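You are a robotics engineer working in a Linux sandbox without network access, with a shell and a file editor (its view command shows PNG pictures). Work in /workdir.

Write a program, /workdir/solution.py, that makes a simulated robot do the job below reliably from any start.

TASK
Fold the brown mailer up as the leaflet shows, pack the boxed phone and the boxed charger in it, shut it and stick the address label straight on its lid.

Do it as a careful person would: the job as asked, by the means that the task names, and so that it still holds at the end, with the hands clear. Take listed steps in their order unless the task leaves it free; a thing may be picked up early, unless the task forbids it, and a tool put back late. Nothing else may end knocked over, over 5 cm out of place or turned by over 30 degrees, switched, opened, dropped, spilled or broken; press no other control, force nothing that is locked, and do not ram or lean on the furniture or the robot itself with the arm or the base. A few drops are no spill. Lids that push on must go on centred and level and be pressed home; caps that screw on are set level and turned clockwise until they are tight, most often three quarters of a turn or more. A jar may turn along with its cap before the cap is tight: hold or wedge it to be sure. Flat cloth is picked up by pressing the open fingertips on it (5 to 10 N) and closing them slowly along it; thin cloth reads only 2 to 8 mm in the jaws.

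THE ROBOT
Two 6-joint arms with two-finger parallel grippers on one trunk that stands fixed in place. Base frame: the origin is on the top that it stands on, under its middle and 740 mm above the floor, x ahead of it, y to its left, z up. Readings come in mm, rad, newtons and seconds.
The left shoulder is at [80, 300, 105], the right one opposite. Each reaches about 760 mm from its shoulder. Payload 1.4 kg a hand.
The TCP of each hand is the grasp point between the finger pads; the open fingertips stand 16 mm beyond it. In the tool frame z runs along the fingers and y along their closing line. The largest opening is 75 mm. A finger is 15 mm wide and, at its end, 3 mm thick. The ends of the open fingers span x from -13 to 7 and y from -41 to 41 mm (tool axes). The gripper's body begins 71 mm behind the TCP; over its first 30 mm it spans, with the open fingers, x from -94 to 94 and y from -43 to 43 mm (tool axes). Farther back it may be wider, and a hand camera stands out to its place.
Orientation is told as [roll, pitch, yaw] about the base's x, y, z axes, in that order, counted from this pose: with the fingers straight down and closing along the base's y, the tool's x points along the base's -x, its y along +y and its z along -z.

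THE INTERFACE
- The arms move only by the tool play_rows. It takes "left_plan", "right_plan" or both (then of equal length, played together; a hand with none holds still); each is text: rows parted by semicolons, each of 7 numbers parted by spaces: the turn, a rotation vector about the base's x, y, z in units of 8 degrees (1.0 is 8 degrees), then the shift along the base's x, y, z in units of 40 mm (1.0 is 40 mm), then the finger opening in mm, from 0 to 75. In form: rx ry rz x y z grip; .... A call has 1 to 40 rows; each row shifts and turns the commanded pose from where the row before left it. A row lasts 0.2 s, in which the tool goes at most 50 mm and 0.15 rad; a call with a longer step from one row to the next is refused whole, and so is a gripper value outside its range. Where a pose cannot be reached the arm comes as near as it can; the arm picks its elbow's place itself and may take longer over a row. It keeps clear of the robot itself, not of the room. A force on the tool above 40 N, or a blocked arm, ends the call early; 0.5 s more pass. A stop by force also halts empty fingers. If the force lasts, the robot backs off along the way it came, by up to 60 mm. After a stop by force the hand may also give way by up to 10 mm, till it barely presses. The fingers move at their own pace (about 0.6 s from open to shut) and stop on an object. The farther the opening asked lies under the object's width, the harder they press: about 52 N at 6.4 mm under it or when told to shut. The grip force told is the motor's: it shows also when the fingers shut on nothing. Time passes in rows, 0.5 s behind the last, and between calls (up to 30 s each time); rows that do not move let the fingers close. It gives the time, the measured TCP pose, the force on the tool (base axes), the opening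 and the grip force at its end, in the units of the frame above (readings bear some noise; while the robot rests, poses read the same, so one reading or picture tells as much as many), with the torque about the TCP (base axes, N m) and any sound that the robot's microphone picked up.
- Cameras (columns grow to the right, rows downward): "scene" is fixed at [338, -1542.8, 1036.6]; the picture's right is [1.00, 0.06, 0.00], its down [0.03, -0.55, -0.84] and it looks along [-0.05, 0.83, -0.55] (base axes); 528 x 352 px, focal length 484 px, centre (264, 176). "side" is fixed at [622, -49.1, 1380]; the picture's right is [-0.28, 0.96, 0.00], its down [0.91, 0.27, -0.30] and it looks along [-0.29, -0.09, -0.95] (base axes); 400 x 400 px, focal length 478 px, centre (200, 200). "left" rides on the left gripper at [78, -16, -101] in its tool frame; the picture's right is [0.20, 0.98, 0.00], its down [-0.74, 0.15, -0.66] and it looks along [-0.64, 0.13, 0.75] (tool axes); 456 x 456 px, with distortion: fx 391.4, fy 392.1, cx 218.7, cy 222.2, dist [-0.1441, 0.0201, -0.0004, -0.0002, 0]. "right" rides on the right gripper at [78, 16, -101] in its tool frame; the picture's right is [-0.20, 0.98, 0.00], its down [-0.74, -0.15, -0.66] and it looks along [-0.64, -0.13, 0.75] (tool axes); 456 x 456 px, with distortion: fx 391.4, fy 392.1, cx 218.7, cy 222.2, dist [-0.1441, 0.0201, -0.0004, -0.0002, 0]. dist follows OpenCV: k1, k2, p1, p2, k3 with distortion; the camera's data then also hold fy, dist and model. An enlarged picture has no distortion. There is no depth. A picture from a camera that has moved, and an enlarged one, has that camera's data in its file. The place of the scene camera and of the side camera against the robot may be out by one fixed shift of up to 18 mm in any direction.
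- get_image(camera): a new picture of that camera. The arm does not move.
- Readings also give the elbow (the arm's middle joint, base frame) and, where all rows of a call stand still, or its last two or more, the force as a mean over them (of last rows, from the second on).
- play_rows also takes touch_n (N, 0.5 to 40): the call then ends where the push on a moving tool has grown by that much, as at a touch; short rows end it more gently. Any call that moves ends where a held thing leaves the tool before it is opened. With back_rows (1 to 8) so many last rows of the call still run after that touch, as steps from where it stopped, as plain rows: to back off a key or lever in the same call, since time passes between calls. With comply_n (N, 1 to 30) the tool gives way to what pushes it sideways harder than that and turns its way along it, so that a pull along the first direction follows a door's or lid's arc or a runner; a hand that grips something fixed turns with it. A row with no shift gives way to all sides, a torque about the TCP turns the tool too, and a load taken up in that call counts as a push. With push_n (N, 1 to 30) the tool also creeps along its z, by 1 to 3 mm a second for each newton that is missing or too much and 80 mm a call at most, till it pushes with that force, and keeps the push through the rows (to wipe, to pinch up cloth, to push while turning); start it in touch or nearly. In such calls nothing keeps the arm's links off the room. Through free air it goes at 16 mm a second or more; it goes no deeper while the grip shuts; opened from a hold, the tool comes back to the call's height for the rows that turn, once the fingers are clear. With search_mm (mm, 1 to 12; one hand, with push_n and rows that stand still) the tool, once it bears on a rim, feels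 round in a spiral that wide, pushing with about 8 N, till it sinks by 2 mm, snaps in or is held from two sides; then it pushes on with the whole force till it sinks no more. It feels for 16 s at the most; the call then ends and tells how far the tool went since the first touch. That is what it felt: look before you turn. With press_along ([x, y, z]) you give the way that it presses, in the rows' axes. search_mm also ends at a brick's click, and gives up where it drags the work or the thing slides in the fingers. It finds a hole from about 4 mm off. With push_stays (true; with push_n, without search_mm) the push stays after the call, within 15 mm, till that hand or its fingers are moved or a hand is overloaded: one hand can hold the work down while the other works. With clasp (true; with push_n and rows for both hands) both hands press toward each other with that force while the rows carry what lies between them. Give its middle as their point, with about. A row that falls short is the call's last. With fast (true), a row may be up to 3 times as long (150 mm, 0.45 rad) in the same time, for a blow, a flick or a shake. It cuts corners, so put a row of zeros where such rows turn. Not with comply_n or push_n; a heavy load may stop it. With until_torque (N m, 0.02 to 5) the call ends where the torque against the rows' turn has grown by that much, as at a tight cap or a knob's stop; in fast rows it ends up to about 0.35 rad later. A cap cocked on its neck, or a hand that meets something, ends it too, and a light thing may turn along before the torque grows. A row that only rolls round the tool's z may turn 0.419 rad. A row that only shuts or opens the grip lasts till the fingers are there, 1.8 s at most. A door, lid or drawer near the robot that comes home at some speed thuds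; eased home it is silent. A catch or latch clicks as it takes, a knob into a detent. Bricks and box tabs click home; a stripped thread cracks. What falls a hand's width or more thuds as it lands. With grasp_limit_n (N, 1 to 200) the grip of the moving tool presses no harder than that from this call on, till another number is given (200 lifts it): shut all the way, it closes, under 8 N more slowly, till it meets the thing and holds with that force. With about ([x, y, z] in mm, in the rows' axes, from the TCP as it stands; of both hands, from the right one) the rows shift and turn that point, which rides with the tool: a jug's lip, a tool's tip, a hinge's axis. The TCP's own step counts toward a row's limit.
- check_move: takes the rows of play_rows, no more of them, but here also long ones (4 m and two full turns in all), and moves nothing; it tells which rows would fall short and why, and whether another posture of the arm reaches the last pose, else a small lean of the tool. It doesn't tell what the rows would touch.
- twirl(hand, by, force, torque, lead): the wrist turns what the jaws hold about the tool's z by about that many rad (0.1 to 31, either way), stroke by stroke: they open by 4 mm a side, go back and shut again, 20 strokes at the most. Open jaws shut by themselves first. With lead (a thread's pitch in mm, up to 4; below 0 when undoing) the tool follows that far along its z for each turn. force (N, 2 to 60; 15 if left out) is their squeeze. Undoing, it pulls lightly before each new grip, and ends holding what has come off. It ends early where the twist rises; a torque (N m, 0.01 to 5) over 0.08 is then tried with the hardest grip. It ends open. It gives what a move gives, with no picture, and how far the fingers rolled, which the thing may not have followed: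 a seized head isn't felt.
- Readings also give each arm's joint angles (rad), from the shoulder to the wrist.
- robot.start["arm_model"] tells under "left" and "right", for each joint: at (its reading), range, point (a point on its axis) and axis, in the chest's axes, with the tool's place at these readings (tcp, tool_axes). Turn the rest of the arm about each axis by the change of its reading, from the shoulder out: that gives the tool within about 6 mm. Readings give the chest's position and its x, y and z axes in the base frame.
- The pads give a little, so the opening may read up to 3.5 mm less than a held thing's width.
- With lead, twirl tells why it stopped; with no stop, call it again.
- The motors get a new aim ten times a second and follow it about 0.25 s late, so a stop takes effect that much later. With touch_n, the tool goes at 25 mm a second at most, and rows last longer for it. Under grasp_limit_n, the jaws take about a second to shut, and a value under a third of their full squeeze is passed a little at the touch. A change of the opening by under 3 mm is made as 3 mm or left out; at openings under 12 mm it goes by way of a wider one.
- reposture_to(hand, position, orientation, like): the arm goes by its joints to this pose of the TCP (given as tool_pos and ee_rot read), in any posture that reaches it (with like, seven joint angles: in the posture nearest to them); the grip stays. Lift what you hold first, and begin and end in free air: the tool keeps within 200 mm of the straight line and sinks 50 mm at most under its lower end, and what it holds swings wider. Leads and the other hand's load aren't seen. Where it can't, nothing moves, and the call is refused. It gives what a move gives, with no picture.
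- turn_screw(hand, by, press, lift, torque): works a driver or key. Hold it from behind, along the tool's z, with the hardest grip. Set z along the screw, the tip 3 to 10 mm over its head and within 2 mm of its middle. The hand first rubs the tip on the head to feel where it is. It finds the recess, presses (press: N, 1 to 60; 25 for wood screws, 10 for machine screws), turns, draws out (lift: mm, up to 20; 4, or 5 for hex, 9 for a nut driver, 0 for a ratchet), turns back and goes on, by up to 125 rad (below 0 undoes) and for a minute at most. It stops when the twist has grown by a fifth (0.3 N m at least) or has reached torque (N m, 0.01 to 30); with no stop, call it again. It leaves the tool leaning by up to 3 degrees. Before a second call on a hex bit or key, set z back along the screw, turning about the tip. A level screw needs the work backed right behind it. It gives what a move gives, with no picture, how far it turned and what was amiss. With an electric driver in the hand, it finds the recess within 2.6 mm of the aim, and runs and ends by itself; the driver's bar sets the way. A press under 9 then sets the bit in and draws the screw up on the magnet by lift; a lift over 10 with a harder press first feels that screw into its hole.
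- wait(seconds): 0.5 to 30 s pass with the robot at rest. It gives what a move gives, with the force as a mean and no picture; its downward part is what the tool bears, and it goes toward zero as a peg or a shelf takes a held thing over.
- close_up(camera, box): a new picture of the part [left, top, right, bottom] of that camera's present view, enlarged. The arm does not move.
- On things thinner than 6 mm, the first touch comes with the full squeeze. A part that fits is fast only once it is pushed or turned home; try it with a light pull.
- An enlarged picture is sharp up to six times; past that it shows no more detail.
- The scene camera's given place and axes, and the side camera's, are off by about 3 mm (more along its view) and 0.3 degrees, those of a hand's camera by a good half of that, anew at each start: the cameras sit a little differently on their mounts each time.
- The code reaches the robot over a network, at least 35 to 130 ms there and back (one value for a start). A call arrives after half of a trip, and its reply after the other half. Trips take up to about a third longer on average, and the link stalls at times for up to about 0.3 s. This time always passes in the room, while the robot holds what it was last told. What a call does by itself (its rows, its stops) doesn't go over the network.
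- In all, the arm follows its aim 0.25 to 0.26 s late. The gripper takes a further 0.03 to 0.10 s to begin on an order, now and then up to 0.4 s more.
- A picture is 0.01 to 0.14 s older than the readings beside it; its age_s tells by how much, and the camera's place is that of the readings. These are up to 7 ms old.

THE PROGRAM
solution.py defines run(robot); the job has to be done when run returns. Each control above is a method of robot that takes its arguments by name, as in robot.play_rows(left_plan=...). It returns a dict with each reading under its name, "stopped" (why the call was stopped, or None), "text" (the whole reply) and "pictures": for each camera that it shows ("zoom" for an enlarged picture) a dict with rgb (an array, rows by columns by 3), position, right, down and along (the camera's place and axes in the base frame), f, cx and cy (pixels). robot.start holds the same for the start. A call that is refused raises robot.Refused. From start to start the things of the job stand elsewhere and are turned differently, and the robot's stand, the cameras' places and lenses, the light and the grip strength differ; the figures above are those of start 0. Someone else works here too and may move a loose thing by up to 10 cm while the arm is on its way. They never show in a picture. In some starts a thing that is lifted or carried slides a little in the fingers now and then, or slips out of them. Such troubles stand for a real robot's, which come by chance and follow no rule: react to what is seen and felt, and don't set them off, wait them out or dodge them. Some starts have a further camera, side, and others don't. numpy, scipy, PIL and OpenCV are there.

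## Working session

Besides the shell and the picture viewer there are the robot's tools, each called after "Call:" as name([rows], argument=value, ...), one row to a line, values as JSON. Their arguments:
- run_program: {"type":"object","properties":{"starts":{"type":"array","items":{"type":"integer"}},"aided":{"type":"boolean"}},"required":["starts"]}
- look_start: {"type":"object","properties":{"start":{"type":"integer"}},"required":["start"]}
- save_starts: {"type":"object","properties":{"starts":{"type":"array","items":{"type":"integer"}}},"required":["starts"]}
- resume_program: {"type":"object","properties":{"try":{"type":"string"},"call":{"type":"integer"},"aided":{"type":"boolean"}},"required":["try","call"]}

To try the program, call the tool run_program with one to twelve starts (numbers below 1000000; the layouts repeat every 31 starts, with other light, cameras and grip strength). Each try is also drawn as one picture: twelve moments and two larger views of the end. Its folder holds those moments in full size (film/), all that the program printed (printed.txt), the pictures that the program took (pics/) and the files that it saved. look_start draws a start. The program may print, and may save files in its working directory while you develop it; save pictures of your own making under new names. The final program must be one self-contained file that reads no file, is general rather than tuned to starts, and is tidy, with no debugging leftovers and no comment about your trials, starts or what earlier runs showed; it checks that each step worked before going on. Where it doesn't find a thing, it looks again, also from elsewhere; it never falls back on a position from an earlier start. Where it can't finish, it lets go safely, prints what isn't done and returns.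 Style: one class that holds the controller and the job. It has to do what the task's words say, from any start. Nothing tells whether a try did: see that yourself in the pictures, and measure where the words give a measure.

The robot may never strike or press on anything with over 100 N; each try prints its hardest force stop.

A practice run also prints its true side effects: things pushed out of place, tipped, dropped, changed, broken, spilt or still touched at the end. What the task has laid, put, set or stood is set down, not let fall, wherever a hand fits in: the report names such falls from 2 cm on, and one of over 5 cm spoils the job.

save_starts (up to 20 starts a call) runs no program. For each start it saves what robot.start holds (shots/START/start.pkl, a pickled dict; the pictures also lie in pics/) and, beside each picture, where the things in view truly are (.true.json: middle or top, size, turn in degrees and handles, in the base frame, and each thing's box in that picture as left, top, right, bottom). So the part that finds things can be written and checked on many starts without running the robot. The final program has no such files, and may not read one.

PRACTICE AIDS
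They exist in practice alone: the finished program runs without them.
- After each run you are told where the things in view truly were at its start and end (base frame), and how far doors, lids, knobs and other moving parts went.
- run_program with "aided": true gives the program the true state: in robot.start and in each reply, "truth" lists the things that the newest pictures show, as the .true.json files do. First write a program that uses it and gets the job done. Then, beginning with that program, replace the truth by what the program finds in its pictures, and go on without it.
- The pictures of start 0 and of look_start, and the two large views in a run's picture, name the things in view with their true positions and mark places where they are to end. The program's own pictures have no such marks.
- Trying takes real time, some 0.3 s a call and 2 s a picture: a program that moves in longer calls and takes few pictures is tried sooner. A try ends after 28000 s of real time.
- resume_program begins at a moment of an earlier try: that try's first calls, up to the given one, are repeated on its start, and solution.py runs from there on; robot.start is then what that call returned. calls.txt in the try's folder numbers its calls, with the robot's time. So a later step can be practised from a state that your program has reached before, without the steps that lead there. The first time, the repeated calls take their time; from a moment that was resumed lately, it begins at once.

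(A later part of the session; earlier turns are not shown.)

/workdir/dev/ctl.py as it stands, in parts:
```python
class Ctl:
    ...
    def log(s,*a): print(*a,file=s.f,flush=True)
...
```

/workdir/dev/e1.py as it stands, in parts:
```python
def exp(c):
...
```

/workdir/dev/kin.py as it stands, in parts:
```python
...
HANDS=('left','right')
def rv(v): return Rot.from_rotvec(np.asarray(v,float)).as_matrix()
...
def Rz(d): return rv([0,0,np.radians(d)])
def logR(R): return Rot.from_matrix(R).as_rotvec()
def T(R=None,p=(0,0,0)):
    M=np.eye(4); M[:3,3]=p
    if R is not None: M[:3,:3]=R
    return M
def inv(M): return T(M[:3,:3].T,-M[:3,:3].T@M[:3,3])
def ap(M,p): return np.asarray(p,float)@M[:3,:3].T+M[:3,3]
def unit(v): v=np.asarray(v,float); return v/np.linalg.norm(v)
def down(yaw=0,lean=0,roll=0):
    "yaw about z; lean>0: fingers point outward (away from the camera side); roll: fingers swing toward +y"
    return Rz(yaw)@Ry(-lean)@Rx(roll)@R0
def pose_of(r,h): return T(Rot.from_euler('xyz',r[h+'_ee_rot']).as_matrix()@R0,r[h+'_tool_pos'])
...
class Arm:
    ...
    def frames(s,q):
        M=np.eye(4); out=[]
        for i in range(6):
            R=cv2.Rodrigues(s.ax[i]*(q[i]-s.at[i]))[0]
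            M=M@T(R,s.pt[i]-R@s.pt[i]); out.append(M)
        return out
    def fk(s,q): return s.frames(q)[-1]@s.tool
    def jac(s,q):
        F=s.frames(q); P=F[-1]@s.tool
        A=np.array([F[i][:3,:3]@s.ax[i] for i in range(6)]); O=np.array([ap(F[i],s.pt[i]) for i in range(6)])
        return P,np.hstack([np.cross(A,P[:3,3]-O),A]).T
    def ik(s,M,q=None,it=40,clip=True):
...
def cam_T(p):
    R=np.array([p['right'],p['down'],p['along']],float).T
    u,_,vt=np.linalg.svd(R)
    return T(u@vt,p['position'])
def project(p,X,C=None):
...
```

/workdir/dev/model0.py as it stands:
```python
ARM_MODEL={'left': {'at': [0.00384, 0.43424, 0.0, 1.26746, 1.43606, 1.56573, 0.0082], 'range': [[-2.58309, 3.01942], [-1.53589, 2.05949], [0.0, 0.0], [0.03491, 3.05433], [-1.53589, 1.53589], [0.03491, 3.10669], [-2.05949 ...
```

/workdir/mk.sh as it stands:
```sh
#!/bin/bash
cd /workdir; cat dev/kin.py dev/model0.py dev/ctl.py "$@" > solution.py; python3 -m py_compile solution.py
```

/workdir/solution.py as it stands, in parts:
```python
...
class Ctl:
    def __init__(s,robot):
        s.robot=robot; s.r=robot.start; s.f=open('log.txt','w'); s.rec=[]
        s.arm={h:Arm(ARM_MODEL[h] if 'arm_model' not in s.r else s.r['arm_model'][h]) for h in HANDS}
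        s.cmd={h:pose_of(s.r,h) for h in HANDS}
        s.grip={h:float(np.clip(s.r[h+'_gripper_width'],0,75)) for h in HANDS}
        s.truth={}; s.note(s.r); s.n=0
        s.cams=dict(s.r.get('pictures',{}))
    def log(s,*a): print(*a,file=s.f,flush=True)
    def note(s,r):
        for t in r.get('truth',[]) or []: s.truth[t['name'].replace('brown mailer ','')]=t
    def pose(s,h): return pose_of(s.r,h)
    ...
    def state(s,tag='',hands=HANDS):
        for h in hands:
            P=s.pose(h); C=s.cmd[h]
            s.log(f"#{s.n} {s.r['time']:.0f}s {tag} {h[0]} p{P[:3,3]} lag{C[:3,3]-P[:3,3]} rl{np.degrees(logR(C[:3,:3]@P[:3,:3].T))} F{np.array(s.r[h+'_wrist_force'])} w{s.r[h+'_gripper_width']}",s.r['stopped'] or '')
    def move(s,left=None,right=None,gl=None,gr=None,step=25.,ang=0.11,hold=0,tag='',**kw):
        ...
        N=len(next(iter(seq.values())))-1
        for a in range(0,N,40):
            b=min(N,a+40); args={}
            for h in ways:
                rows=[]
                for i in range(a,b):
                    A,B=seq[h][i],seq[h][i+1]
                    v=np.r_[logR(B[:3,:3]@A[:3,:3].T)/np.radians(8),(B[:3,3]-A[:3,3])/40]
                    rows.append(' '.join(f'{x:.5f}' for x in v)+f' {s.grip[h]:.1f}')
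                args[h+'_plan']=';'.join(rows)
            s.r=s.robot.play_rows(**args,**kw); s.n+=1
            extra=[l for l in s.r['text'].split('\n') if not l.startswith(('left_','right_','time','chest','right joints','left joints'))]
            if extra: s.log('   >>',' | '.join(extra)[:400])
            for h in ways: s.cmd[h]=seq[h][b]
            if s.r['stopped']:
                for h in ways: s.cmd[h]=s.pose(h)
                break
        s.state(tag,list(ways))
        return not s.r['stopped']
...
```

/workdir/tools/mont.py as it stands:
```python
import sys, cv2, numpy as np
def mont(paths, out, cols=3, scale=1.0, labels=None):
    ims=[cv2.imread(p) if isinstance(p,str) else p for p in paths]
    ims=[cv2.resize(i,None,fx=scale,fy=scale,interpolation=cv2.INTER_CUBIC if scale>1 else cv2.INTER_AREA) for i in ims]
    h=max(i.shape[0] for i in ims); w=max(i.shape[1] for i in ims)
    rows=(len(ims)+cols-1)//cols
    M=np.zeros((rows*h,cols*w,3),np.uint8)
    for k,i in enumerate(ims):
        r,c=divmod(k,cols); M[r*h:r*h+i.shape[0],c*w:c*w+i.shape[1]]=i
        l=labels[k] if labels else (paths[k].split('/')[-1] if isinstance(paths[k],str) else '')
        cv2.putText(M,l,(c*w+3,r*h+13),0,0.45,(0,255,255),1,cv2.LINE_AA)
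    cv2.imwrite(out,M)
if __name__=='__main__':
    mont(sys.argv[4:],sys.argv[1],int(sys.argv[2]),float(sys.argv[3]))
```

```bash
cd /workdir; cat > dev/fit1.py <<'E'
from scipy.ndimage import map_coordinates
from scipy.optimize import least_squares
def cardness(rgb):
    f=cv2.GaussianBlur(rgb.astype(np.float32),(0,0),0.8)+6
    return np.log(f[...,0]/f[...,2])*0.5+np.log(f[...,0]/f[...,1])
def samples(poly,step=4):
    P=[];N=[]
    for a,b in zip(poly,np.roll(poly,-1,0)):
        L=np.linalg.norm(b-a)
        if L<6: continue
        t=(b-a)/L
        for s in np.arange(2,L-1.5,step): P.append(a+t*s); N.append([t[1],-t[0]])
    return np.array(P),np.array(N)
SP,SN=samples(OUT)
cut=(abs(abs(SP[:,0])-68.6)<1)&(abs(SP[:,1])>105)&(abs(SP[:,1])<168)
SP,SN=SP[~cut],SN[~cut]
for sx in(1,-1):
  for sy in(1,-1):
    P,N=samples(np.array([(21,99.3),(49,99.3),(49,104),(21,104)])+[0 if sx>0 else -70,0 if sy>0 else -203.3],3)
    SP=np.r_[SP,P];SN=np.r_[SN,-N]
def hand_mask(rgb):
    g=cv2.GaussianBlur(rgb.astype(np.float32),(0,0),1.5)
    return cv2.dilate(((g.max(-1)<62)).astype(np.uint8),np.ones((7,7)))>0
def delta(x,c): return T(None,c+x[3:6])@T(rv(x[:3]/200))@T(None,-c)
def fit_flat(p,B,C0=None,mask=None,prior=(12,6),reach=(30,20,12,6,4,3)):
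    C0=cam_T(p) if C0 is None else C0
    F=cardness(p['rgb']); H,W=F.shape; x=np.zeros(6); c=C0[:3,3]
    if mask is None: mask=np.zeros((H,W),bool)
    N3=np.c_[SN,np.zeros(len(SN))]@B[:3,:3].T
    X=ap(B,np.c_[SP,np.full(len(SP),3.)])
    facing=((c-X)*N3).sum(1)>0
    slot=(abs(SP[:,0])<50)&(abs(SP[:,1])<105)
    for R in reach:
        C=delta(x,c)@C0
        Y=ap(inv(C),X); uv=project(p,X,C)
        t=project(p,X+np.cross([0,0,1],N3),C)-uv; n=np.c_[t[:,1],-t[:,0]]; n/=np.linalg.norm(n,axis=1)[:,None]
        n*=np.sign(((project(p,X+N3,C)-uv)*n).sum(1))[:,None]
        ok=(Y[:,2]>30)&(np.hypot(Y[:,0],Y[:,1])<Y[:,2])&(uv>3).all(1)&(uv[:,0]<W-4)&(uv[:,1]<H-4)
        s=np.arange(-R-2,R+2.1,0.5)
        Q=uv[:,None]+n[:,None]*s[None,:,None]
        pr=map_coordinates(F,[Q[...,1],Q[...,0]],order=1,mode='nearest')
        mk=map_coordinates(mask.astype(np.uint8),[Q[...,1],Q[...,0]],order=0,cval=1)
        g=(pr[:,:-6]-pr[:,6:])*(1-mk[:,3:-3]); ss=s[3:-3]
        k=(g*np.exp(-0.5*(ss/(R*1.0))**2)).argmax(1); gg=g[np.arange(len(g)),k]
        ok&=gg>0.08
        if ok.sum()<15: return None
        tgt=uv+n*ss[k][:,None]
        def res(x):
            r=((project(p,X[ok],delta(x,c)@C0)-tgt[ok])*n[ok]).sum(1)
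            return r
        for it in range(6):
            r=res(x); Jm=np.stack([(res(x+e*0.1)-r)/0.1 for e in np.eye(6)],1)
            w=1/(1+(r/(R/4))**2)/max(1,R/3)**2*0.3
            Pm=np.diag([1/prior[0]**2]*3+[1/prior[1]**2]*3)
            Hs=Jm.T@(Jm*w[:,None])+Pm
            x=x-np.linalg.solve(Hs,Jm.T@(w*r)+Pm@x)
    r=res(x)
    return delta(x,c)@C0,np.linalg.inv(Hs),(abs(r)<1.5).sum(),np.median(abs(r)),x,(X[ok],tgt[ok],n[ok],abs(r)<1.5)
E
cat > dev/v2.py <<'E'
for f in('kin','blank','fit1','model0'): exec(open(f'/workdir/dev/{f}.py').read())
import sys; sys.path.insert(0,'tools')
from mont import mont
rec=pickle.load(open('runs/006_start13/rec.pkl','rb'))
B=T(Rz(2.1),[262,16.7,0]); ims=[]; out=[]
for h in HANDS:
  E=[e for e in rec if e['cam']==h]
  mask=hand_mask(np.percentile([e['pic']['rgb'] for e in E],85,axis=0))
  for e in E:
    p=e['pic']; o=fit_flat(p,B,mask=mask)
    if o is None: continue
    C,cov,n,med,x,ob=o; P=pose_of(e['r'],h); D=C@inv(cam_T(p)); Pt=D@P
    sd=np.sqrt(np.diag(cov))
    if n>70 and med<0.6:
        print(h[0],n,round(med,2),'q',np.degrees(np.array(e['r'][h+'_joint angles'])[J]).round(0),'rot',np.degrees(logR(D[:3,:3])),'tcp',Pt[:3,3]-P[:3,3],'sd',sd[3:])
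        out.append((h,e,ob,C,cov))
    im=p['rgb'][:,:,::-1].copy()
    for (u,v),g in zip(project(p,ob[0],C),ob[3]): cv2.circle(im,(int(round(u)),int(round(v))),1,(0,255,0) if g else (0,0,255),-1)
    ims.append(im)
  print('cam in tool',(inv(P)@cam_T(p)).round(4).tolist())
mont(ims[::4],'view/a.png',4,0.7)
pickle.dump(out,open('view/cal13.pkl','wb'))
E
python3 dev/v2.py
```

```text
l 111 0.09 q [ 59.   0. 114.  74. 110. -18.] rot [ 0.7 -1.4 -1.3] tcp [ 5.  -2.9 -1.6] sd [1.5 1.1 1.3]
l 106 0.33 q [ 37.   8. 104.  58.  65.  39.] rot [ 2.  -1.1 -0.8] tcp [ 1.3 -1.6 -5.8] sd [2.6 1.6 0.8]
l 211 0.02 q [ 38.  -7. 120.  63.  86. -84.] rot [ 1.5 -1.2 -1.1] tcp [ 0.3 -3.  -1.4] sd [0.6 0.4 0.4]
l 155 0.03 q [ 46. -17. 120.  72.  67.  10.] rot [ 1.8 -1.9 -0.8] tcp [ 3.5 -1.2 -5.3] sd [0.6 0.7 1.2]
l 230 0.01 q [ 62. -47. 141.  67. 106. -53.] rot [ 0.8 -2.1 -0.5] tcp [ 3.6 -3.   0. ] sd [0.5 0.4 0.8]
l 128 0.04 q [ 33.  -3. 111.  62.  64.  20.] rot [ 1.8 -1.4 -0.9] tcp [ 1.7 -1.5 -5.4] sd [2.  0.9 1.2]
l 81 0.11 q [ 30.  -9. 130.  41.  76.  47.] rot [ 1.5  0.2 -0.8] tcp [ 1.9  1.2 -0.3] sd [4.4 0.8 4.2]
l 74 0.02 q [58. 20. 89. 63. 87. 37.] rot [ 1.7 -0.6 -0.8] tcp [0.9 2.  0.1] sd [4.6 2.5 4. ]
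l 86 0.02 q [ 54.   9. 102.  68.  80. -49.] rot [ 1.2 -1.6 -1.1] tcp [ 1.6  0.  -4. ] sd [4.4 2.3 1.7]
l 104 0.24 q [ 46.  24.  89.  72.  89. -59.] rot [ 1.6 -1.6 -1. ] tcp [ 0.2 -2.9 -0.2] sd [1.5 0.6 1.9]
l 124 0.03 q [ 50.  18.  85.  75. 106. -71.] rot [ 1.6 -1.1 -0.8] tcp [ 1.1 -2.5 -1.2] sd [1.8 2.  2.6]
l 208 0.04 q [ 25. -24. 128.  66.  76. -41.] rot [ 1.7 -1.  -0.9] tcp [ 2.4 -2.  -2. ] sd [0.8 0.4 0.5]
l 114 0.28 q [59. 31. 77. 82. 91. 98.] rot [ 1.  -1.8 -1.1] tcp [ 5.   2.6 -6. ] sd [2.2 0.7 1.7]
l 98 0.28 q [ 56.  24.  87.  76.  90. 117.] rot [ 1.2 -1.5 -0.9] tcp [ 3.4  1.5 -5. ] sd [3.9 0.9 1.6]
l 97 0.07 q [ 56.  23.  87.  76.  90. 117.] rot [ 1.1 -1.6 -0.9] tcp [ 3.4  1.5 -4.4] sd [3.9 0.9 1.6]
l 98 0.1 q [ 56.  23.  87.  76.  90. 117.] rot [ 1.2 -1.5 -0.9] tcp [ 3.7  1.2 -4.7] sd [3.9 0.9 1.6]
l 112 0.28 q [ 72. -12. 127.  23. 108. -21.] rot [ 1.  -1.9 -0.6] tcp [ 2.4  2.7 -3.4] sd [3.5 1.6 1.6]
l 117 0.02 q [ 78.  26.  83.  65. 116.  10.] rot [ 1.5 -2.  -1. ] tcp [ 3.7 -1.1 -2.8] sd [2.3 1.4 1.5]
l 106 0.06 q [ 56.   9. 111.  36.  88. -41.] rot [ 2.4 -1.5  0.2] tcp [-0.5 -1.9 -0.6] sd [2.5 0.7 1.7]
l 102 0.03 q [ 63.  -1. 123.  36. 118. -22.] rot [ 1.9 -1.4 -0.1] tcp [ 1.7 -1.4  1.3] sd [4.1 1.8 3.5]
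l 126 0.08 q [ 81.   0. 116.  58. 121.  58.] rot [ 1.2 -2.  -1. ] tcp [ 4.1  0.4 -0.6] sd [2.5 1.4 1.2]
cam in tool [[0.2019, -0.738, -0.6439, 77.6392], [0.9794, 0.1519, 0.1331, -15.7012], [-0.0004, -0.6575, 0.7535, -100.4896], [0.0, 0.0, 0.0, 1.0]]
r 140 0.05 q [ 39. -18. 130.  44.  72.  60.] rot [ 0.9  1.  -2.2] tcp [-0.9  1.4  2.1] sd [2.1 1.  1.8]
r 152 0.41 q [ 63. -18. 129.  57.  90.   9.] rot [ 0.9  0.9 -2.7] tcp [-3.4  3.1  1.2] sd [0.5 0.6 1.2]
r 112 0.42 q [ 58.  -2. 116.  57.  81.  -1.] rot [ 0.5  0.2 -2.4] tcp [-2.7  2.3 -0.8] sd [0.8 0.6 1.6]
r 105 0.26 q [ 48.  -2. 117.  59.  79.  16.] rot [ 0.8  0.8 -2.4] tcp [-0.8  2.6  0.7] sd [1.1 1.1 1.5]
r 220 0.04 q [ 37.  -6. 103.  67.  91. -95.] rot [ 1.3 -0.1 -2.4] tcp [-4.8  1.5  0.3] sd [1.  0.6 1.2]
r 143 0.42 q [ 56.  -7. 114.  67.  94.  51.] rot [ 1.1  0.1 -2.6] tcp [-0.2  2.9 -1.3] sd [0.8 1.2 1.8]
r 153 0.06 q [ 52. -14. 139.  24.  79. -73.] rot [ 1.   1.  -1.8] tcp [-4.   0.8  0. ] sd [2.4 0.7 1. ]
r 169 0.45 q [ 69. -12. 127.  61.  99.  -0.] rot [ 1.1  0.5 -2.9] tcp [-4.1  2.8  0.1] sd [0.5 0.4 0.9]
r 109 0.28 q [73. 20. 86. 80. 91. 50.] rot [ 0.9 -0.4 -3. ] tcp [-0.2  4.7 -3.5] sd [0.5 1.7 1.4]
r 160 0.06 q [ 63. -11. 127.  63.  92.  38.] rot [ 0.9  0.3 -2.9] tcp [-2.4  4.3  0.8] sd [0.4 0.8 1.2]
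r 125 0.05 q [ 67.  -7. 112.  66. 107.  27.] rot [ 1.9  0.8 -2.6] tcp [-3.   1.9 -0.2] sd [2.4 1.2 1.5]
r 112 0.15 q [ 58.  -7. 126.  43.  89. -39.] rot [ 1.3  0.7 -1.8] tcp [-1.2  1.2 -1.6] sd [3.4 0.5 1.4]
r 127 0.49 q [ 59.  -8. 112.  59.  67.  85.] rot [ 0.6  0.9 -2. ] tcp [-2.8  0.9 -0.6] sd [1.1 2.3 1. ]
r 181 0.09 q [54.  3. 98. 80. 69. 54.] rot [-0.2  0.6 -2.2] tcp [-4.2  2.1 -1.2] sd [0.7 1.8 0.6]
r 115 0.44 q [ 72. -50. 153.  37.  86. 116.] rot [ 1.4  1.6 -1.6] tcp [-1.1  1.1  4.1] sd [0.9 1.6 1.6]
r 141 0.44 q [ 57.  -1. 117.  46.  62.  59.] rot [-0.   0.8 -2. ] tcp [-0.8  1.5 -0.7] sd [2.  1.3 2.6]
r 200 0.04 q [64.  4. 90. 88. 88. 52.] rot [ 0.9  0.2 -3.1] tcp [-0.5  4.3 -0.5] sd [1.  1.2 1.1]
r 179 0.28 q [63.  8. 88. 85. 86. 47.] rot [ 0.6  0.  -2.8] tcp [-1.9  3.9 -1.3] sd [0.8 1.3 1. ]
r 196 0.03 q [69. -5. 97. 87. 90. 59.] rot [ 0.9  0.3 -2.9] tcp [-1.5  4.4 -0.3] sd [1.  1.3 1.2]
r 135 0.06 q [ 81. -13.  98.  75. 117.   8.] rot [ 2.   1.4 -1.9] tcp [-0.6  2.7 -3.9] sd [3.6 2.9 2.2]
r 157 0.03 q [ 67.   5.  87.  72. 103.   4.] rot [ 1.4  0.8 -2.4] tcp [-2.9  4.4 -2.5] sd [2.8 1.8 1.7]
cam in tool [[-0.2037, -0.7373, -0.6441, 78.0443], [0.979, -0.1529, -0.1345, 16.1097], [0.0007, -0.658, 0.753, -102.0785], [0.0, 0.0, 0.0, 1.0]]
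```

```bash
cd /workdir; cat > dev/v3.py <<'E'
for f in('kin','blank','fit1','model0'): exec(open(f'/workdir/dev/{f}.py').read())
out=pickle.load(open('view/cal13.pkl','rb'))
am=pickle.load(open('shots/13/start.pkl','rb'))['arm_model']
def grav(a,q):
    F=a.frames(q); pt=a.pt
    ms=[(1,1.3,(pt[1]+pt[2])/2),(2,0.9,(pt[2]+pt[3])/2+[40,0,0]),(3,0.45,pt[4]),(4,0.35,pt[5]+[0,0,20]),(5,0.7,pt[5]+[-5,0,-50])]
    tau=np.zeros(6)
    for j in range(6):
        ax=F[j][:3,:3]@a.ax[j]; o=ap(F[j],pt[j])
        for k,m,c in ms:
            if k>=j: tau[j]+=ax@np.cross((ap(F[k],c)-o)/1000,[0,0,-9.81*m])
    return tau
for h in HANDS:
    a=Arm(am[h]); E=[o for o in out if o[0]==h]
    D=[]
    for _,e,ob,C,cov in E:
        q=np.array(e['r'][h+'_joint angles'])[J]; P,Jm=a.jac(q); Pr=pose_of(e['r'],h)
        D.append((q,Pr,Jm,grav(a,q),inv(Pr)@cam_T(e['pic']),C,np.linalg.cholesky(np.linalg.inv(cov)).T,P))
    print(h,'fk err',np.abs([d[7][:3,3]-d[1][:3,3] for d in D]).max(0), 'tau range',np.min([d[3] for d in D],0),np.max([d[3] for d in D],0))
    for mode in('off','off+cam','off+cam+grav','off+cam+grav+sign'):
        def pred(x,d):
            dq=np.radians(x[:6]+x[12:18]*d[3]+x[18:24]*np.tanh(d[3]/0.05)); v=d[2]@dq
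            P=T(rv(v[3:])@d[1][:3,:3],d[1][:3,3]+v[:3])
            return P,P@d[4]@T(rv(np.radians(x[6:9])),x[9:12])
        sig=np.r_[[3]*6,[0.2]*3 if 'cam' in mode else [1e-4]*3,[1.5]*3 if 'cam' in mode else [1e-4]*3,[.3,.3,.3,1,1,1] if 'grav' in mode else [1e-4]*6,[.5]*6 if 'sign' in mode else [1e-4]*6,.5,.5,.2]
        def res(x,raw=False):
            R=[]
            W=T(None,[262+x[24],17+x[25],0])@T(Rz(x[26]))@T(None,[-262,-17,0])
            for d in D:
                P,C=pred(x,d); Ct=W@d[5]
                e=np.r_[logR(C[:3,:3]@Ct[:3,:3].T)*200,C[:3,3]-Ct[:3,3]]
                R.append(d[6]@e)
            return np.array(R) if raw else np.r_[np.ravel(R),x/sig]
        s=least_squares(res,np.zeros(27),x_scale=sig,loss='soft_l1')
        R=res(s.x,True)
        print(mode,'chi/view',np.sqrt((R**2).sum(1)).round(0).astype(int)); np.set_printoptions(precision=2); print('   ',s.x[:6],s.x[6:12],s.x[12:18],s.x[18:24],s.x[24:]); np.set_printoptions(precision=1)
E
python3 dev/v3.py
```

```text
left fk err [0.6 0.5 0.6] tau range [ 0.   0.   5.  -0.1 -0.3 -0. ] [0.  9.1 6.3 1.2 0.3 0. ]
off chi/view [17  3 21 14 22  7  8  7  6 15  9 23 15 10 11 10 15 13  8  2  9]
    [ 0.52  0.51 -0.06  0.08  1.79 -0.78] [-0. -0. -0. -0.  0.  0.] [ 0.  0.  0.  0. -0.  0.] [ 0.  0. -0. -0.  0.  0.] [-0.7   2.3   0.05]
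off+cam chi/view [11  4 12  9 23  5  4  8  6  8  4 15  8  5  5  4 22 18  8  4 11]
    [ 0.52  0.55 -0.02 -0.03  1.86 -0.74] [-0.03 -0.03 -0.06 -0.25  0.94  2.02] [-0.  0.  0.  0. -0.  0.] [ 0.  0. -0.  0. -0.  0.] [-0.33  1.95  0.  ]
off+cam+grav chi/view [ 4  3  6 14  8  3  5  2  9  5  4  3  9  4  5  4 12  7  4  2  9]
    [ 0.29 -1.9   0.37 -0.43  1.8  -0.88] [ 0.15 -0.01 -0.01 -0.16  1.76  2.01] [ 0.    0.19  0.17  0.44  0.33 -0.11] [-0.  0.  0.  0.  0. -0.] [-1.94  6.    0.09]
off+cam+grav+sign chi/view [ 4  2  6 13  8  3  5  2  9  3  4  5  8  4  5  5  9  8  4  1  8]
    [ 0.26 -1.83 -0.58 -0.17  1.71 -0.9 ] [ 0.14  0.02  0.03 -0.24  1.05  3.  ] [ 0.    0.15  0.26  0.46 -0.1  -0.02] [ 0.    0.41 -0.02  0.01  0.11 -0.08] [-1.3   4.93  0.08]
right fk err [0.4 0.5 0.6] tau range [ 0.   0.4  5.1 -0.  -0.3 -0. ] [0.  7.8 6.4 1.2 0.3 0. ]
off chi/view [ 7  3  5  4 14  6  6  5 11  5  7  4 10 23  8 13  7  4  4 12  8]
    [ 0.16  0.1  -0.01 -0.64 -0.43  2.59] [-0.  0.  0.  0.  0.  0.] [0. 0. 0. 0. 0. 0.] [-0.  0. -0.  0.  0.  0.] [0.91 1.81 0.23]
off+cam chi/view [ 3  3  5  2  6  5  6  4  9  5  7  5 13 28 15  9  5  3  3  9  8]
    [ 0.07  0.04  0.43 -0.93 -0.51  2.44] [-0.02  0.06  0.09 -0.34  1.75 -1.17] [-0.  0.  0.  0.  0.  0.] [-0.  0.  0.  0.  0.  0.] [0.93 0.88 0.25]
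off+cam+grav chi/view [ 2  4  3  4  4  6  3  4 10  5  5  5 15 29  7  4  5  2  3  5  4]
    [ 0.12 -1.5   2.4  -1.05 -0.46  2.45] [ 0.24 -0.07 -0.03  0.06  1.1   0.88] [-0.    0.11 -0.28  0.75  1.33  0.57] [-0. -0.  0.  0.  0.  0.] [-0.07 -0.53  0.3 ]
off+cam+grav+sign chi/view [ 2  4  3  4  4  7  5  4  7  5  4  5 14 29  4  4  5  3  3  6  3]
    [ 0.12 -1.39  2.02 -1.25 -0.45  2.42] [ 0.22 -0.03  0.01 -0.17  1.37  0.54] [ 0.    0.12 -0.22  0.6   0.96  0.08] [ 0.   -0.04  0.05  0.22  0.05  0.6 ] [-0.06 -0.51  0.32]
```

```bash
cd /workdir; cat >> dev/kin.py <<'E'
def grav(a,q):
    F=a.frames(q); pt=a.pt
    ms=[(1,1.3,(pt[1]+pt[2])/2),(2,0.9,(pt[2]+pt[3])/2+[40,0,0]),(3,0.45,pt[4]),(4,0.35,pt[5]+[0,0,20]),(5,0.7,pt[5]+[-5,0,-50])]
    tau=np.zeros(6); cs=[(k,m,ap(F[k],c)) for k,m,c in ms]
    for j in range(1,6):
        ax=F[j][:3,:3]@a.ax[j]; o=ap(F[j],pt[j])
        for k,m,c in cs:
            if k>=j: tau[j]+=-9.81e-3*m*(ax[0]*(c[1]-o[1])-ax[1]*(c[0]-o[0]))
    return tau
SAG=np.array([0,.14,.14,.55,.55,0])
def orient(z,x):
    "tool axes from the finger direction z and the rough direction x of the camera side"
    z=unit(z); x=unit(np.asarray(x,float)-z*(z@x)); return np.array([x,np.cross(z,x),z]).T
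def tip(R,p,off=(0,0,16)): return T(R,np.asarray(p,float)-R@np.asarray(off,float))
E
python3 - <<'E'
import re
s=open('/workdir/dev/v3.py').read()
s=s.replace("for mode in('off','off+cam','off+cam+grav','off+cam+grav+sign')","for mode in('off+cam',)").replace("x[12:18]*d[3]","(SAG+x[12:18])*d[3]")
open('/workdir/dev/v3b.py','w').write(s)
E
python3 dev/v3b.py
cat > dev/ctl.py <<'E'
SKIP=('left_','right_','time','chest','right joints','left joints','hardest press','stops so far')
class Ctl:
    def __init__(s,robot):
        s.robot=robot; s.r=robot.start; s.f=open('log.txt','w'); s.rec=[]
        s.arm={h:Arm(ARM_MODEL[h] if 'arm_model' not in s.r else s.r['arm_model'][h]) for h in HANDS}
        s.off={h:np.zeros(6) for h in HANDS}
        s.sent={h:pose_of(s.r,h) for h in HANDS}
        s.grip={h:float(np.clip(s.r[h+'_gripper_width'],0,75)) for h in HANDS}
        s.truth={}; s.note(s.r); s.n=0
        s.cams=dict(s.r.get('pictures',{})); s.anchor()
    def anchor(s): s.cmd={h:s.pose(h) for h in HANDS}; s.sent={h:pose_of(s.r,h) for h in HANDS}
    def log(s,*a): print(*a,file=s.f,flush=True)
    def note(s,r):
        for t in r.get('truth',[]) or []: s.truth[t['name'].replace('brown mailer ','')]=dict(t,at=r.get('time',s.r['time']))
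    def bend(s,h,q): return np.radians(s.off[h]+SAG*grav(s.arm[h],q))
    def pose(s,h):
        q=s.q(h); a=s.arm[h]
        return a.fk(q+s.bend(h,q))@inv(a.fk(q))@pose_of(s.r,h)
    def q(s,h): return np.array(s.r[h+'_joint angles'])[J]
    def force(s,h): return np.array(s.r.get(h+'_mean force',s.r[h+'_wrist_force']))
    def state(s,tag='',hands=HANDS):
        for h in hands:
            P=s.pose(h); C=s.cmd[h]; tp=ap(P,[0,0,16])
            s.log(f"#{s.n} {s.r['time']:.0f}s {tag} {h[0]} tip{ap(inv(s.B),tp) if hasattr(s,'B') else tp} lag{ap(C,[0,0,16])-tp} rl{np.degrees(logR(C[:3,:3]@P[:3,:3].T))} F{s.force(h)} w{s.r[h+'_gripper_width']}")
    def move(s,left=None,right=None,gl=None,gr=None,step=25.,ang=0.11,hold=0,tag='',**kw):
        ways={h:(w if isinstance(w,list) else [w]) for h,w in (('left',left),('right',right)) if w is not None}
        for h,g in (('left',gl),('right',gr)):
            if g is not None:
                s.grip[h]=g; ways.setdefault(h,[s.cmd[h]])
        n=max(len(w) for w in ways.values())
        seq={h:[s.cmd[h]] for h in ways}
        for k in range(n):
            tg={h:w[min(k,len(w)-1)] for h,w in ways.items()}
            m=1
            for h in ways:
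                A=seq[h][-1]; B=tg[h]
                m=max(m,int(np.ceil(np.linalg.norm(B[:3,3]-A[:3,3])/step-1e-6)),int(np.ceil(np.linalg.norm(logR(B[:3,:3]@A[:3,:3].T))/ang-1e-6)))
            for h in ways:
                A=seq[h][-1]; B=tg[h]; w=logR(B[:3,:3]@A[:3,:3].T)
                seq[h]+=[T(rv(w*i/m)@A[:3,:3],A[:3,3]+(B[:3,3]-A[:3,3])*i/m) for i in range(1,m+1)]
        out={}
        for h in ways:
            seq[h]+=[seq[h][-1]]*hold
            a=s.arm[h]; q=s.q(h); out[h]=[s.sent[h]]; worst=0
            for k,M in enumerate(seq[h][1:]):
                if np.allclose(M,seq[h][k]): out[h].append(out[h][-1]); continue
                q,e=a.ik(M,q,clip=False); qr=q-s.bend(h,q)
                over=np.maximum(qr-a.rng[:,1],a.rng[:,0]-qr)
                if max(over.max(),e/50)>max(worst,0.005): worst=max(over.max(),e/50); wj=(k,over.argmax()+1,round(e,1))
                out[h].append(a.fk(qr)@inv(a.fk(q))@M)
            if worst: s.log('   !! limit',h,tag,wj,round(np.degrees(worst),1))
        N=len(next(iter(seq.values())))-1; ok=True
        for a in range(0,N,40):
            b=min(N,a+40); args={}
            for h in ways:
                rows=[]
                for i in range(a,b):
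                    A,B=out[h][i],out[h][i+1]
                    v=np.r_[logR(B[:3,:3]@A[:3,:3].T)/np.radians(8),(B[:3,3]-A[:3,3])/40]
                    rows.append(' '.join(f'{x:.5f}' for x in v)+f' {s.grip[h]:.1f}')
                args[h+'_plan']=';'.join(rows)
            s.r=s.robot.play_rows(**args,**kw); s.n+=1; s.note(s.r)
            extra=[l for l in s.r['text'].split('\n') if not l.startswith(SKIP)]
            if extra: s.log('   >>',' | '.join(extra)[:300])
            for h in ways: s.cmd[h]=seq[h][b]; s.sent[h]=out[h][b]
            if s.r['stopped'] or 'out of reach' in s.r['text']:
                for h in ways: s.cmd[h]=s.pose(h); s.sent[h]=pose_of(s.r,h)
                ok=False; break
        if tag: s.state(tag,list(ways))
        return ok
    def go(s,h,w,g=None,**kw):
        return s.move(**{h:w,('gl' if h=='left' else 'gr'):g},**kw)
    def by(s,h,d,**kw): return s.go(h,T(None,d)@s.cmd[h],**kw)
    def pic(s,cam,name=None):
        r=s.robot.get_image(camera=cam); s.n+=1; s.note(r); p=r['pictures'][cam]; s.cams[cam]=p
        s.keep(p,cam,name); return p
    def keep(s,p,cam,name):
        s.rec.append(dict(cam=cam,name=name,pic=p,n=s.n,r={k:v for k,v in s.r.items() if k not in('pictures','text','truth')},truth=dict(s.truth),cmd={h:s.cmd[h].copy() for h in HANDS},est={h:s.pose(h) for h in HANDS}))
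        if name: cv2.imwrite(f'v_{len(s.rec):02d}_{name}.png',p['rgb'][:,:,::-1])
    def zoom(s,cam,c,rad,name=None):
        if cam not in s.cams: s.pic(cam)
        p=s.cams[cam]; H,W=p['rgb'].shape[:2]
        u,v=project(p,np.array(c,float)); w=min(H/2,p['f']*rad/np.linalg.norm(np.array(c)-p['position'])); wx=w*W/H
        u=np.clip(u,wx,W-wx); v=np.clip(v,w,H-w)
        r=s.robot.close_up(camera=cam,box=[int(max(0,u-wx)),int(max(0,v-w)),int(min(W,u+wx)),int(min(H,v+w))]); s.n+=1; s.note(r)
        z=r['pictures']['zoom']; s.keep(z,cam+'_zoom',name); return z
    def save(s): pickle.dump(s.rec,open('rec.pkl','wb'))
    def box(s):
        t=s.truth; m=t['brown mailer']
        return T(Rz((m['yaw']-90+90)%180-90),[m['centre'][0],m['centre'][1],0])
    def angles(s,tag=''):
        m=s.truth['brown mailer']; now=max(t['at'] for t in s.truth.values())
        s.log('  TRUTH',tag,m['centre'],m['yaw'],m['tilt'],' '.join(f"{''.join(w[0] for w in k.split())}={t['now']:.0f}{'?' if t['at']<now-1 else ''}" for k,t in sorted(s.truth.items()) if 'now' in t and (t['now'] or 0)))
    def see(s,name,cam='side',rad=250,c=(0,0,40)):
        s.zoom(cam,ap(s.B,c),rad,name); s.angles(name)
def run(robot):
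    c=Ctl(robot)
    try: exp(c)
    except Exception:
        import traceback; c.log(traceback.format_exc())
    finally: c.save()
E
cat > show.sh <<'E'
#!/bin/bash
# show.sh [cols] [scale] : log and named pictures of the latest run
cd /workdir; d=$(ls -d runs/* | tail -1); cut -c1-260 $d/log.txt
ls $d/v_*.png >/dev/null 2>&1 && python3 tools/mont.py view/a.png ${1:-4} ${2:-0.8} $d/v_*.png
E
chmod +x show.sh
```

```text
left fk err [0.6 0.5 0.6] tau range [ 0.   0.   5.  -0.1 -0.3 -0. ] [0.  9.1 6.3 1.2 0.3 0. ]
off+cam chi/view [ 4  3  6 12 14  3  5  2  9  4  4  4  9  4  5  4 12 10  4  2 10]
    [ 0.3  -1.24 -0.19 -0.04  1.78 -0.87] [ 0.08 -0.01 -0.02 -0.11  0.55  3.23] [ 0.  0.  0.  0. -0.  0.] [-0.  0. -0.  0. -0.  0.] [-1.03  4.76  0.1 ]
right fk err [0.4 0.5 0.6] tau range [ 0.   0.4  5.1 -0.  -0.3 -0. ] [0.  7.8 6.4 1.2 0.3 0. ]
off+cam chi/view [10  3  5  3  7  6  4  7 12  4  3  4  7 25 16  9  6  4  3  7  5]
    [ 0.08 -1.68  0.1  -1.01 -0.57  2.53] [ 0.32 -0.11 -0.08  0.26  1.37  1.22] [ 0. -0. -0. -0.  0.  0.] [ 0. -0.  0.  0.  0.  0.] [0.19 0.03 0.23]
```

```bash
cd /workdir; sed -i 's/,\.5,\.5,\.2\]/,.03,.03,.02]/' dev/v3b.py; python3 dev/v3b.py | grep -v -e chi -e fk; cat > dev/e2.py <<'E'
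def exp(c):
    c.off['left']=np.array([0.3,-1.2,-0.15,-0.05,1.78,-0.87]); c.off['right']=np.array([0.08,-1.68,0.1,-1.01,-0.57,2.53]); c.anchor()
    B=c.B=c.box()
    RL=down(-70,20)
    L=lambda p:B@tip(RL,p)
    c.move(left=[T(down(-20,10),[330,200,150]),L([-10,60,40])],gl=0,gr=0,tag='above')
    c.go('left',L([-10,60,12]),hold=2,tag='near')
    c.go('left',L([-10,60,-8]),step=2,touch_n=3,tag='touch')
    for i in range(6): c.by('left',[0,0,-3],hold=3,tag='press')
    c.by('left',[0,0,6],hold=3,tag='ease')
    c.by('left',[-25,0,0],step=4,hold=2,tag='drag'); c.see('drag')
    c.by('left',[10,0,0],step=4,hold=2,tag='drag'); c.see('drag')
    B=c.B=c.box()
    RR=down(10,0)
    Rr=lambda p,R=RR:B@tip(R,p,(6,0,16))
    c.move(right=[T(down(10,10),[380,-200,120]),Rr([136,-50,30])],tag='above')
    c.go('right',Rr([136,-50,10]),hold=2,tag='near')
    c.go('right',Rr([136,-50,-10]),step=2,touch_n=3,tag='touch'); c.pic('right','touch')
    z=ap(inv(B)@c.pose('right'),[6,0,16])[2]
    for x in (132,128,124,120): c.go('right',Rr([x,-50,z-1]),step=2,hold=2,tag='in')
    c.pic('right','in')
    arc=lambda a,r:[66.4+r*np.cos(np.radians(a)),-50,z+r*np.sin(np.radians(a))]
    for a in (15,30,50):
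        c.go('right',Rr(arc(a,54)),step=3,hold=2,tag=f'a{a}'); c.see(f'a{a}',rad=170,c=(50,0,30))
    c.pic('right','up')
    c.go('right',Rr(arc(50,90)),step=5,hold=2,tag='off'); c.see('off',rad=170,c=(50,0,30))
E
./mk.sh dev/e2.py
```

```text
    [ 0.67 -0.63 -1.3   0.36  1.85 -0.58] [ 0.04 -0.01  0.02 -0.64 -0.81  5.06] [-0. -0.  0.  0. -0. -0.] [ 0. -0. -0.  0. -0. -0.] [-0.02  0.08 -0.01]
    [ 0.09 -1.71  0.16 -1.05 -0.61  2.73] [ 0.3  -0.12 -0.1   0.49  1.4   1.16] [ 0. -0. -0. -0.  0.  0.] [ 0. -0.  0.  0.  0.  0.] [ 0.01 -0.    0.05]
```

Call:
run_program(starts=[13], aided=true)

```text
start 13: the program ran to its end; ended at 39 s after 32 calls; force stops 1, the hardest at 50 N; side effects: post box is still touched; picture: runs/007_start13/film.png
truly, at the start (base frame, mm): brown mailer middle [262.0, 17.0, 2.0], turned 92.0 degrees; boxed phone middle [286.0, -343.0, 9.0], turned -174.0 degrees; brown mailer inside top [258.0, 16.0, 3.0], turned 92.0 degrees; boxed charger middle [173.0, -410.0, 10.0], turned 87.0 degrees; address label middle [367.0, 341.0, 75.0], turned 83.0 degrees; label feeder middle [330.0, 346.0, 38.0], turned 83.0 degrees; brown mailer right front ear middle [354.0, 155.0, 2.0], turned to -0.0 degrees (shut 90.0, open 0.0); brown mailer right inner wall middle [254.0, 226.0, 2.0], turned to 0.0 degrees (shut 90.0, open 0.0); brown mailer left inner wall middle [270.0, -193.0, 2.0], turned to 0.0 degrees (shut 90.0, open 0.0); brown mailer right wall top middle [255.0, 191.0, 2.0], turned to 0.0 degrees (shut 90.0, open 0.0); brown mailer left front ear middle [364.0, -115.0, 2.0], turned to -0.0 degrees (shut 90.0, open 0.0); brown mailer left wall top middle [268.0, -158.0, 2.0], turned to 0.0 degrees (shut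 90.0, open 0.0); brown mailer right outer wall middle [257.0, 156.0, 2.0], turned to 0.0 degrees (shut 90.0, open 0.0); brown mailer left outer wall middle [267.0, -123.0, 2.0], turned to 0.0 degrees (shut 90.0, open 0.0); brown mailer front wall middle [360.0, 20.0, 2.0], turned to 0.0 degrees (shut 90.0, open 0.0); brown mailer right back ear middle [160.0, 148.0, 2.0], turned to 0.0 degrees (shut 90.0, open 0.0)
truly, at the end (base frame, mm): brown mailer middle [256.0, 17.0, 2.0], turned 93.0 degrees; boxed phone middle [286.0, -343.0, 9.0], turned -174.0 degrees; brown mailer inside top [252.0, 17.0, 3.0], turned 93.0 degrees; boxed charger middle [173.0, -410.0, 10.0], turned 87.0 degrees; address label middle [367.0, 341.0, 75.0], turned 83.0 degrees; brown mailer right outer wall middle [249.0, 157.0, 2.0], turned to 0.0 degrees (shut 90.0, open 0.0); brown mailer back wall middle [158.0, 12.0, 2.0], turned to -0.0 degrees (shut 90.0, open 0.0); brown mailer front wall middle [354.0, 22.0, 2.0], turned to 0.1 degrees (shut 90.0, open 0.0); brown mailer right back ear middle [153.0, 147.0, 2.0], turned to 0.0 degrees (shut 90.0, open 0.0); brown mailer right wall top middle [248.0, 191.0, 2.0], turned to -0.0 degrees (shut 90.0, open 0.0); brown mailer left front ear middle [360.0, -113.0, 2.0], turned to -0.0 degrees (shut 90.0, open 0.0); brown mailer right front ear middle [346.0, 156.0, 2.0], turned to 0.0 degrees (shut 90.0, open 0.0); brown mailer right inner wall middle [246.0, 226.0, 2.0], turned to -0.0 degrees (shut 90.0, open 0.0); brown mailer left outer wall middle [263.0, -123.0, 2.0], turned to -0.0 degrees (shut 90.0, open 0.0); brown mailer lid middle [62.0, 7.0, 2.0], turned to 0.0 degrees (shut 90.0, open 0.0); brown mailer right lid wing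 middle [54.0, 127.0, 2.0], turned to 0.0 degrees (shut 90.0, open 0.0)
truly, parts that move: brown mailer right front ear turns from 90 (shut) to 0 (open) degrees: -0 at the start, -0 to -0 on the way, 0 at the end; brown mailer right inner wall turns from 90 (shut) to 0 (open) degrees: 0 at the start, 0 to 0 on the way, -0 at the end; brown mailer left inner wall turns from 90 (shut) to 0 (open) degrees: 0 at the start, 0 to 0 on the way, -0 at the end; brown mailer right wall top turns from 90 (shut) to 0 (open) degrees: 0 at the start, 0 to 0 on the way, -0 at the end; brown mailer left front ear turns from 90 (shut) to 0 (open) degrees: -0 at the start, -0 to -0 on the way, -0 at the end; brown mailer left wall top turns from 90 (shut) to 0 (open) degrees: 0 at the start, 0 to 0 on the way, 0 at the end; brown mailer right outer wall turns from 90 (shut) to 0 (open) degrees: 0 at the start, 0 to 0.2 on the way, 0 at the end; brown mailer left outer wall turns from 90 (shut) to 0 (open) degrees: 0 at the start, 0 to 0 on the way, -0 at the end
```

```bash
cd /workdir; ./show.sh 5 0.75
```

```text
#1 3s above l tip[-8.5 60.  39.8] lag[-1.5 -0.1  0.2] rl[-0.5 -0.1 -0.4] F[ 0.  -0.2  1.1] w0.0
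#1 3s above r tip[ 125.8 -314.8  113.8] lag[ 0.  -0.2  0. ] rl[ 0.   0.  -0.1] F[0.1 0.3 0.5] w0.0
#2 4s near l tip[-9.1 59.2 13. ] lag[-1.   0.8 -1. ] rl[-0.4  0.1 -0.2] F[ 0.2 -0.2  0.9] w0.0
   >> stopped in row 6 (left hand): the force on the tool changed by as much as was asked; the commanded pose now lies on the row's line, as far along as the tool got
#3 6s touch l tip[-9.8 60.9  5.2] lag[0. 0. 0.] rl[0. 0. 0.] F[ 0.3 -0.9  2.8] w0.0
#4 8s press l tip[-9.7 61.3  4.6] lag[-0.1 -0.4 -2.4] rl[-0.  -0.  -0.1] F[ 0.2 -0.8  9.9] w0.0
#5 9s press l tip[-11.1  60.3   3.6] lag[ 1.3  0.6 -4.4] rl[-0.2 -0.1  0.2] F[-1.3  2.6 19.6] w0.0
#6 10s press l tip[-11.3  61.    1.9] lag[ 1.5 -0.  -5.7] rl[-0.3 -0.2  0.1] F[-2.2  3.6 25. ] w0.0
#7 12s press l tip[-11.1  62.1   0.3] lag[ 1.3 -1.2 -7.1] rl[-0.4 -0.3 -0.1] F[-3.6  3.9 28.9] w0.0
#8 13s press l tip[-12.6  63.2  -1.7] lag[ 2.8 -2.3 -8.1] rl[-0.6 -0.5 -0. ] F[-4.4  5.1 34.2] w0.0
   >> stopped in row 2 (left hand): the force on the tool passed its limit at 50 N (the readings are from after the stop); the commanded pose is now the measured one
#9 14s press l tip[-12.   60.8   3.7] lag[0. 0. 0.] rl[0. 0. 0.] F[-2.9  3.2 18.5] w1.0
#10 15s ease l tip[-11.5  60.8   5.2] lag[-0.6  0.   4.5] rl[ 0.1 -0.  -0.1] F[-1.6  0.8  0.7] w0.0
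#11 18s drag l tip[-29.7  59.9   5.5] lag[-7.4  1.6  4.2] rl[-0.1  1.5  0.3] F[ 3.3 -1.8  2.2] w0.0
  TRUTH drag [256.0, 17.0, 2.0] 93.0 0 fw=0
#13 19s drag l tip[-27.6  61.4   5.5] lag[ 0.6 -0.   4.2] rl[-0.  -0.1 -0.4] F[-3.   1.1  0.9] w0.0
  TRUTH drag [256.0, 17.0, 2.0] 93.0 0 fw=0
#15 22s above r tip[142.9 -51.2  31.1] lag[-1.1  2.2 -1.1] rl[-0.   0.2 -0.2] F[-7.3 -5.8 -0.3] w0.0
#16 24s near r tip[142.5 -50.4  12.4] lag[-0.7  1.4 -2.4] rl[-0.   0.2 -0.2] F[0.1 0.2 0.9] w0.0
   >> stopped in row 2 (right hand): the force on the tool changed by as much as was asked; the commanded pose now lies on the row's line, as far along as the tool got
#17 25s touch r tip[141.8 -50.1  10.9] lag[0. 0. 0.] rl[0. 0. 0.] F[ 0.  -1.2 -1.5] w0.0
#19 26s in r tip[138.2 -48.7   9.2] lag[-0.2 -0.3  0.7] rl[ 0.  -0.3  0.3] F[4.2 2.4 0.2] w0.0
#20 28s in r tip[133.1 -49.3   7.8] lag[0.8 0.4 2.1] rl[ 0.2 -0.5  0.3] F[5.  3.5 0.1] w0.0
#21 29s in r tip[129.  -48.9   8.5] lag[ 0.9 -0.   1.5] rl[ 0.2 -0.5  0.3] F[5.1 3.5 0.2] w0.0
#22 30s in r tip[126.3 -48.9   8.5] lag[-0.4 -0.1  1.4] rl[ 0.2 -0.5  0.3] F[4.7 3.7 0.5] w0.0
#24 33s a15 r tip[124.4 -48.4  22.7] lag[ 0.1 -0.6  2.2] rl[ 0.1 -0.3  0.3] F[ 1.1 -0.1 -1.5] w0.0
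  TRUTH a15 [256.0, 17.0, 2.0] 93.0 0 fw=0
#26 35s a30 r tip[119.5 -48.2  36.6] lag[-0.4 -0.7  1.3] rl[ 0.1 -0.3  0.3] F[ 1.4  0.4 -1.2] w0.0
  TRUTH a30 [256.0, 17.0, 2.0] 93.0 0 fw=0
#28 37s a50 r tip[107.8 -47.7  50. ] lag[-0.8 -1.3  2.3] rl[-0.1 -0.2  0.3] F[ 3.3  2.6 -0.2] w0.0
  TRUTH a50 [256.0, 17.0, 2.0] 93.0 0 fw=0
   !! limit right off (7, np.int64(4), np.float64(0.0)) 3.7
   >> right hand out of reach, approached as far as the arm can: row 7 (row 7: joint 4 at its end (1 is at the shoulder); short by 5.0 mm and 0.0 rad)
#31 39s off r tip[124.1 -47.1  73.5] lag[0. 0. 0.] rl[0. 0. 0.] F[-6.5 -4.3 -2.9] w0.0
  TRUTH off [256.0, 17.0, 2.0] 93.0 0 fw=0
```

```bash
cd /workdir; cat > dev/help.py <<'E'
OFF={13:([0.5,-0.9,-0.7,0.15,1.8,-0.7],[0.08,-1.68,0.1,-1.01,-0.57,2.53])}
def setup(c,k):
    c.off['left'],c.off['right']=map(np.array,OFF[k]); c.anchor(); c.B=c.box()
def land(c,h,depth=25,n=6,tag='land'):
    goal=T(None,[0,0,-depth])@c.cmd[h]
    for _ in range(4):
        if c.go(h,goal,step=2,touch_n=n): break
        if c.force(h)[2]>3: break
    c.state(tag,[h]); return c.pose(h)
def tp(c,h,off=(0,0,16)): return ap(inv(c.B)@c.pose(h),off)
E
cat > dev/e3.py <<'E'
def exp(c):
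    setup(c,13); B=c.B
    RL=down(-70,20)
    L=lambda p:B@tip(RL,p)
    c.move(left=[T(down(-20,10),[330,200,150]),L([-10,60,40]),L([-10,60,12])],gl=0,gr=0)
    land(c,'left'); c.by('left',[0,0,-2],hold=3,tag='press')
    c.by('left',[-30,0,0],step=4,hold=2,tag='drag'); c.see('drag')
    B=c.B=c.box()
    RR=down(0,0,15)
    Rr=lambda p,R=RR:B@tip(R,p,(6,0,16))
    c.move(right=[T(down(10,10),[380,-200,120]),Rr([138,-50,30]),Rr([138,-50,9])],tag='above')
    land(c,'right'); c.pic('right','touch')
    z=tp(c,'right',[6,0,16])[2]+0.5
    for x in (134,130,126,122): c.go('right',Rr([x,-50,z]),step=2,hold=2,tag='in')
    c.pic('right','in')
    arc=lambda a,r:[66.4+r*np.cos(np.radians(a)),-50,z+r*np.sin(np.radians(a))]
    for a in (15,30,50):
        c.go('right',Rr(arc(a,55)),step=3,hold=2,tag=f'a{a}'); c.see(f'a{a}',rad=170,c=(50,0,30))
    c.pic('right','up')
    c.go('right',Rr(arc(40,90)),step=5,hold=2,tag='off'); c.see('off',rad=170,c=(50,0,30))
E
./mk.sh dev/help.py dev/e3.py
```

```text
(no output)
```

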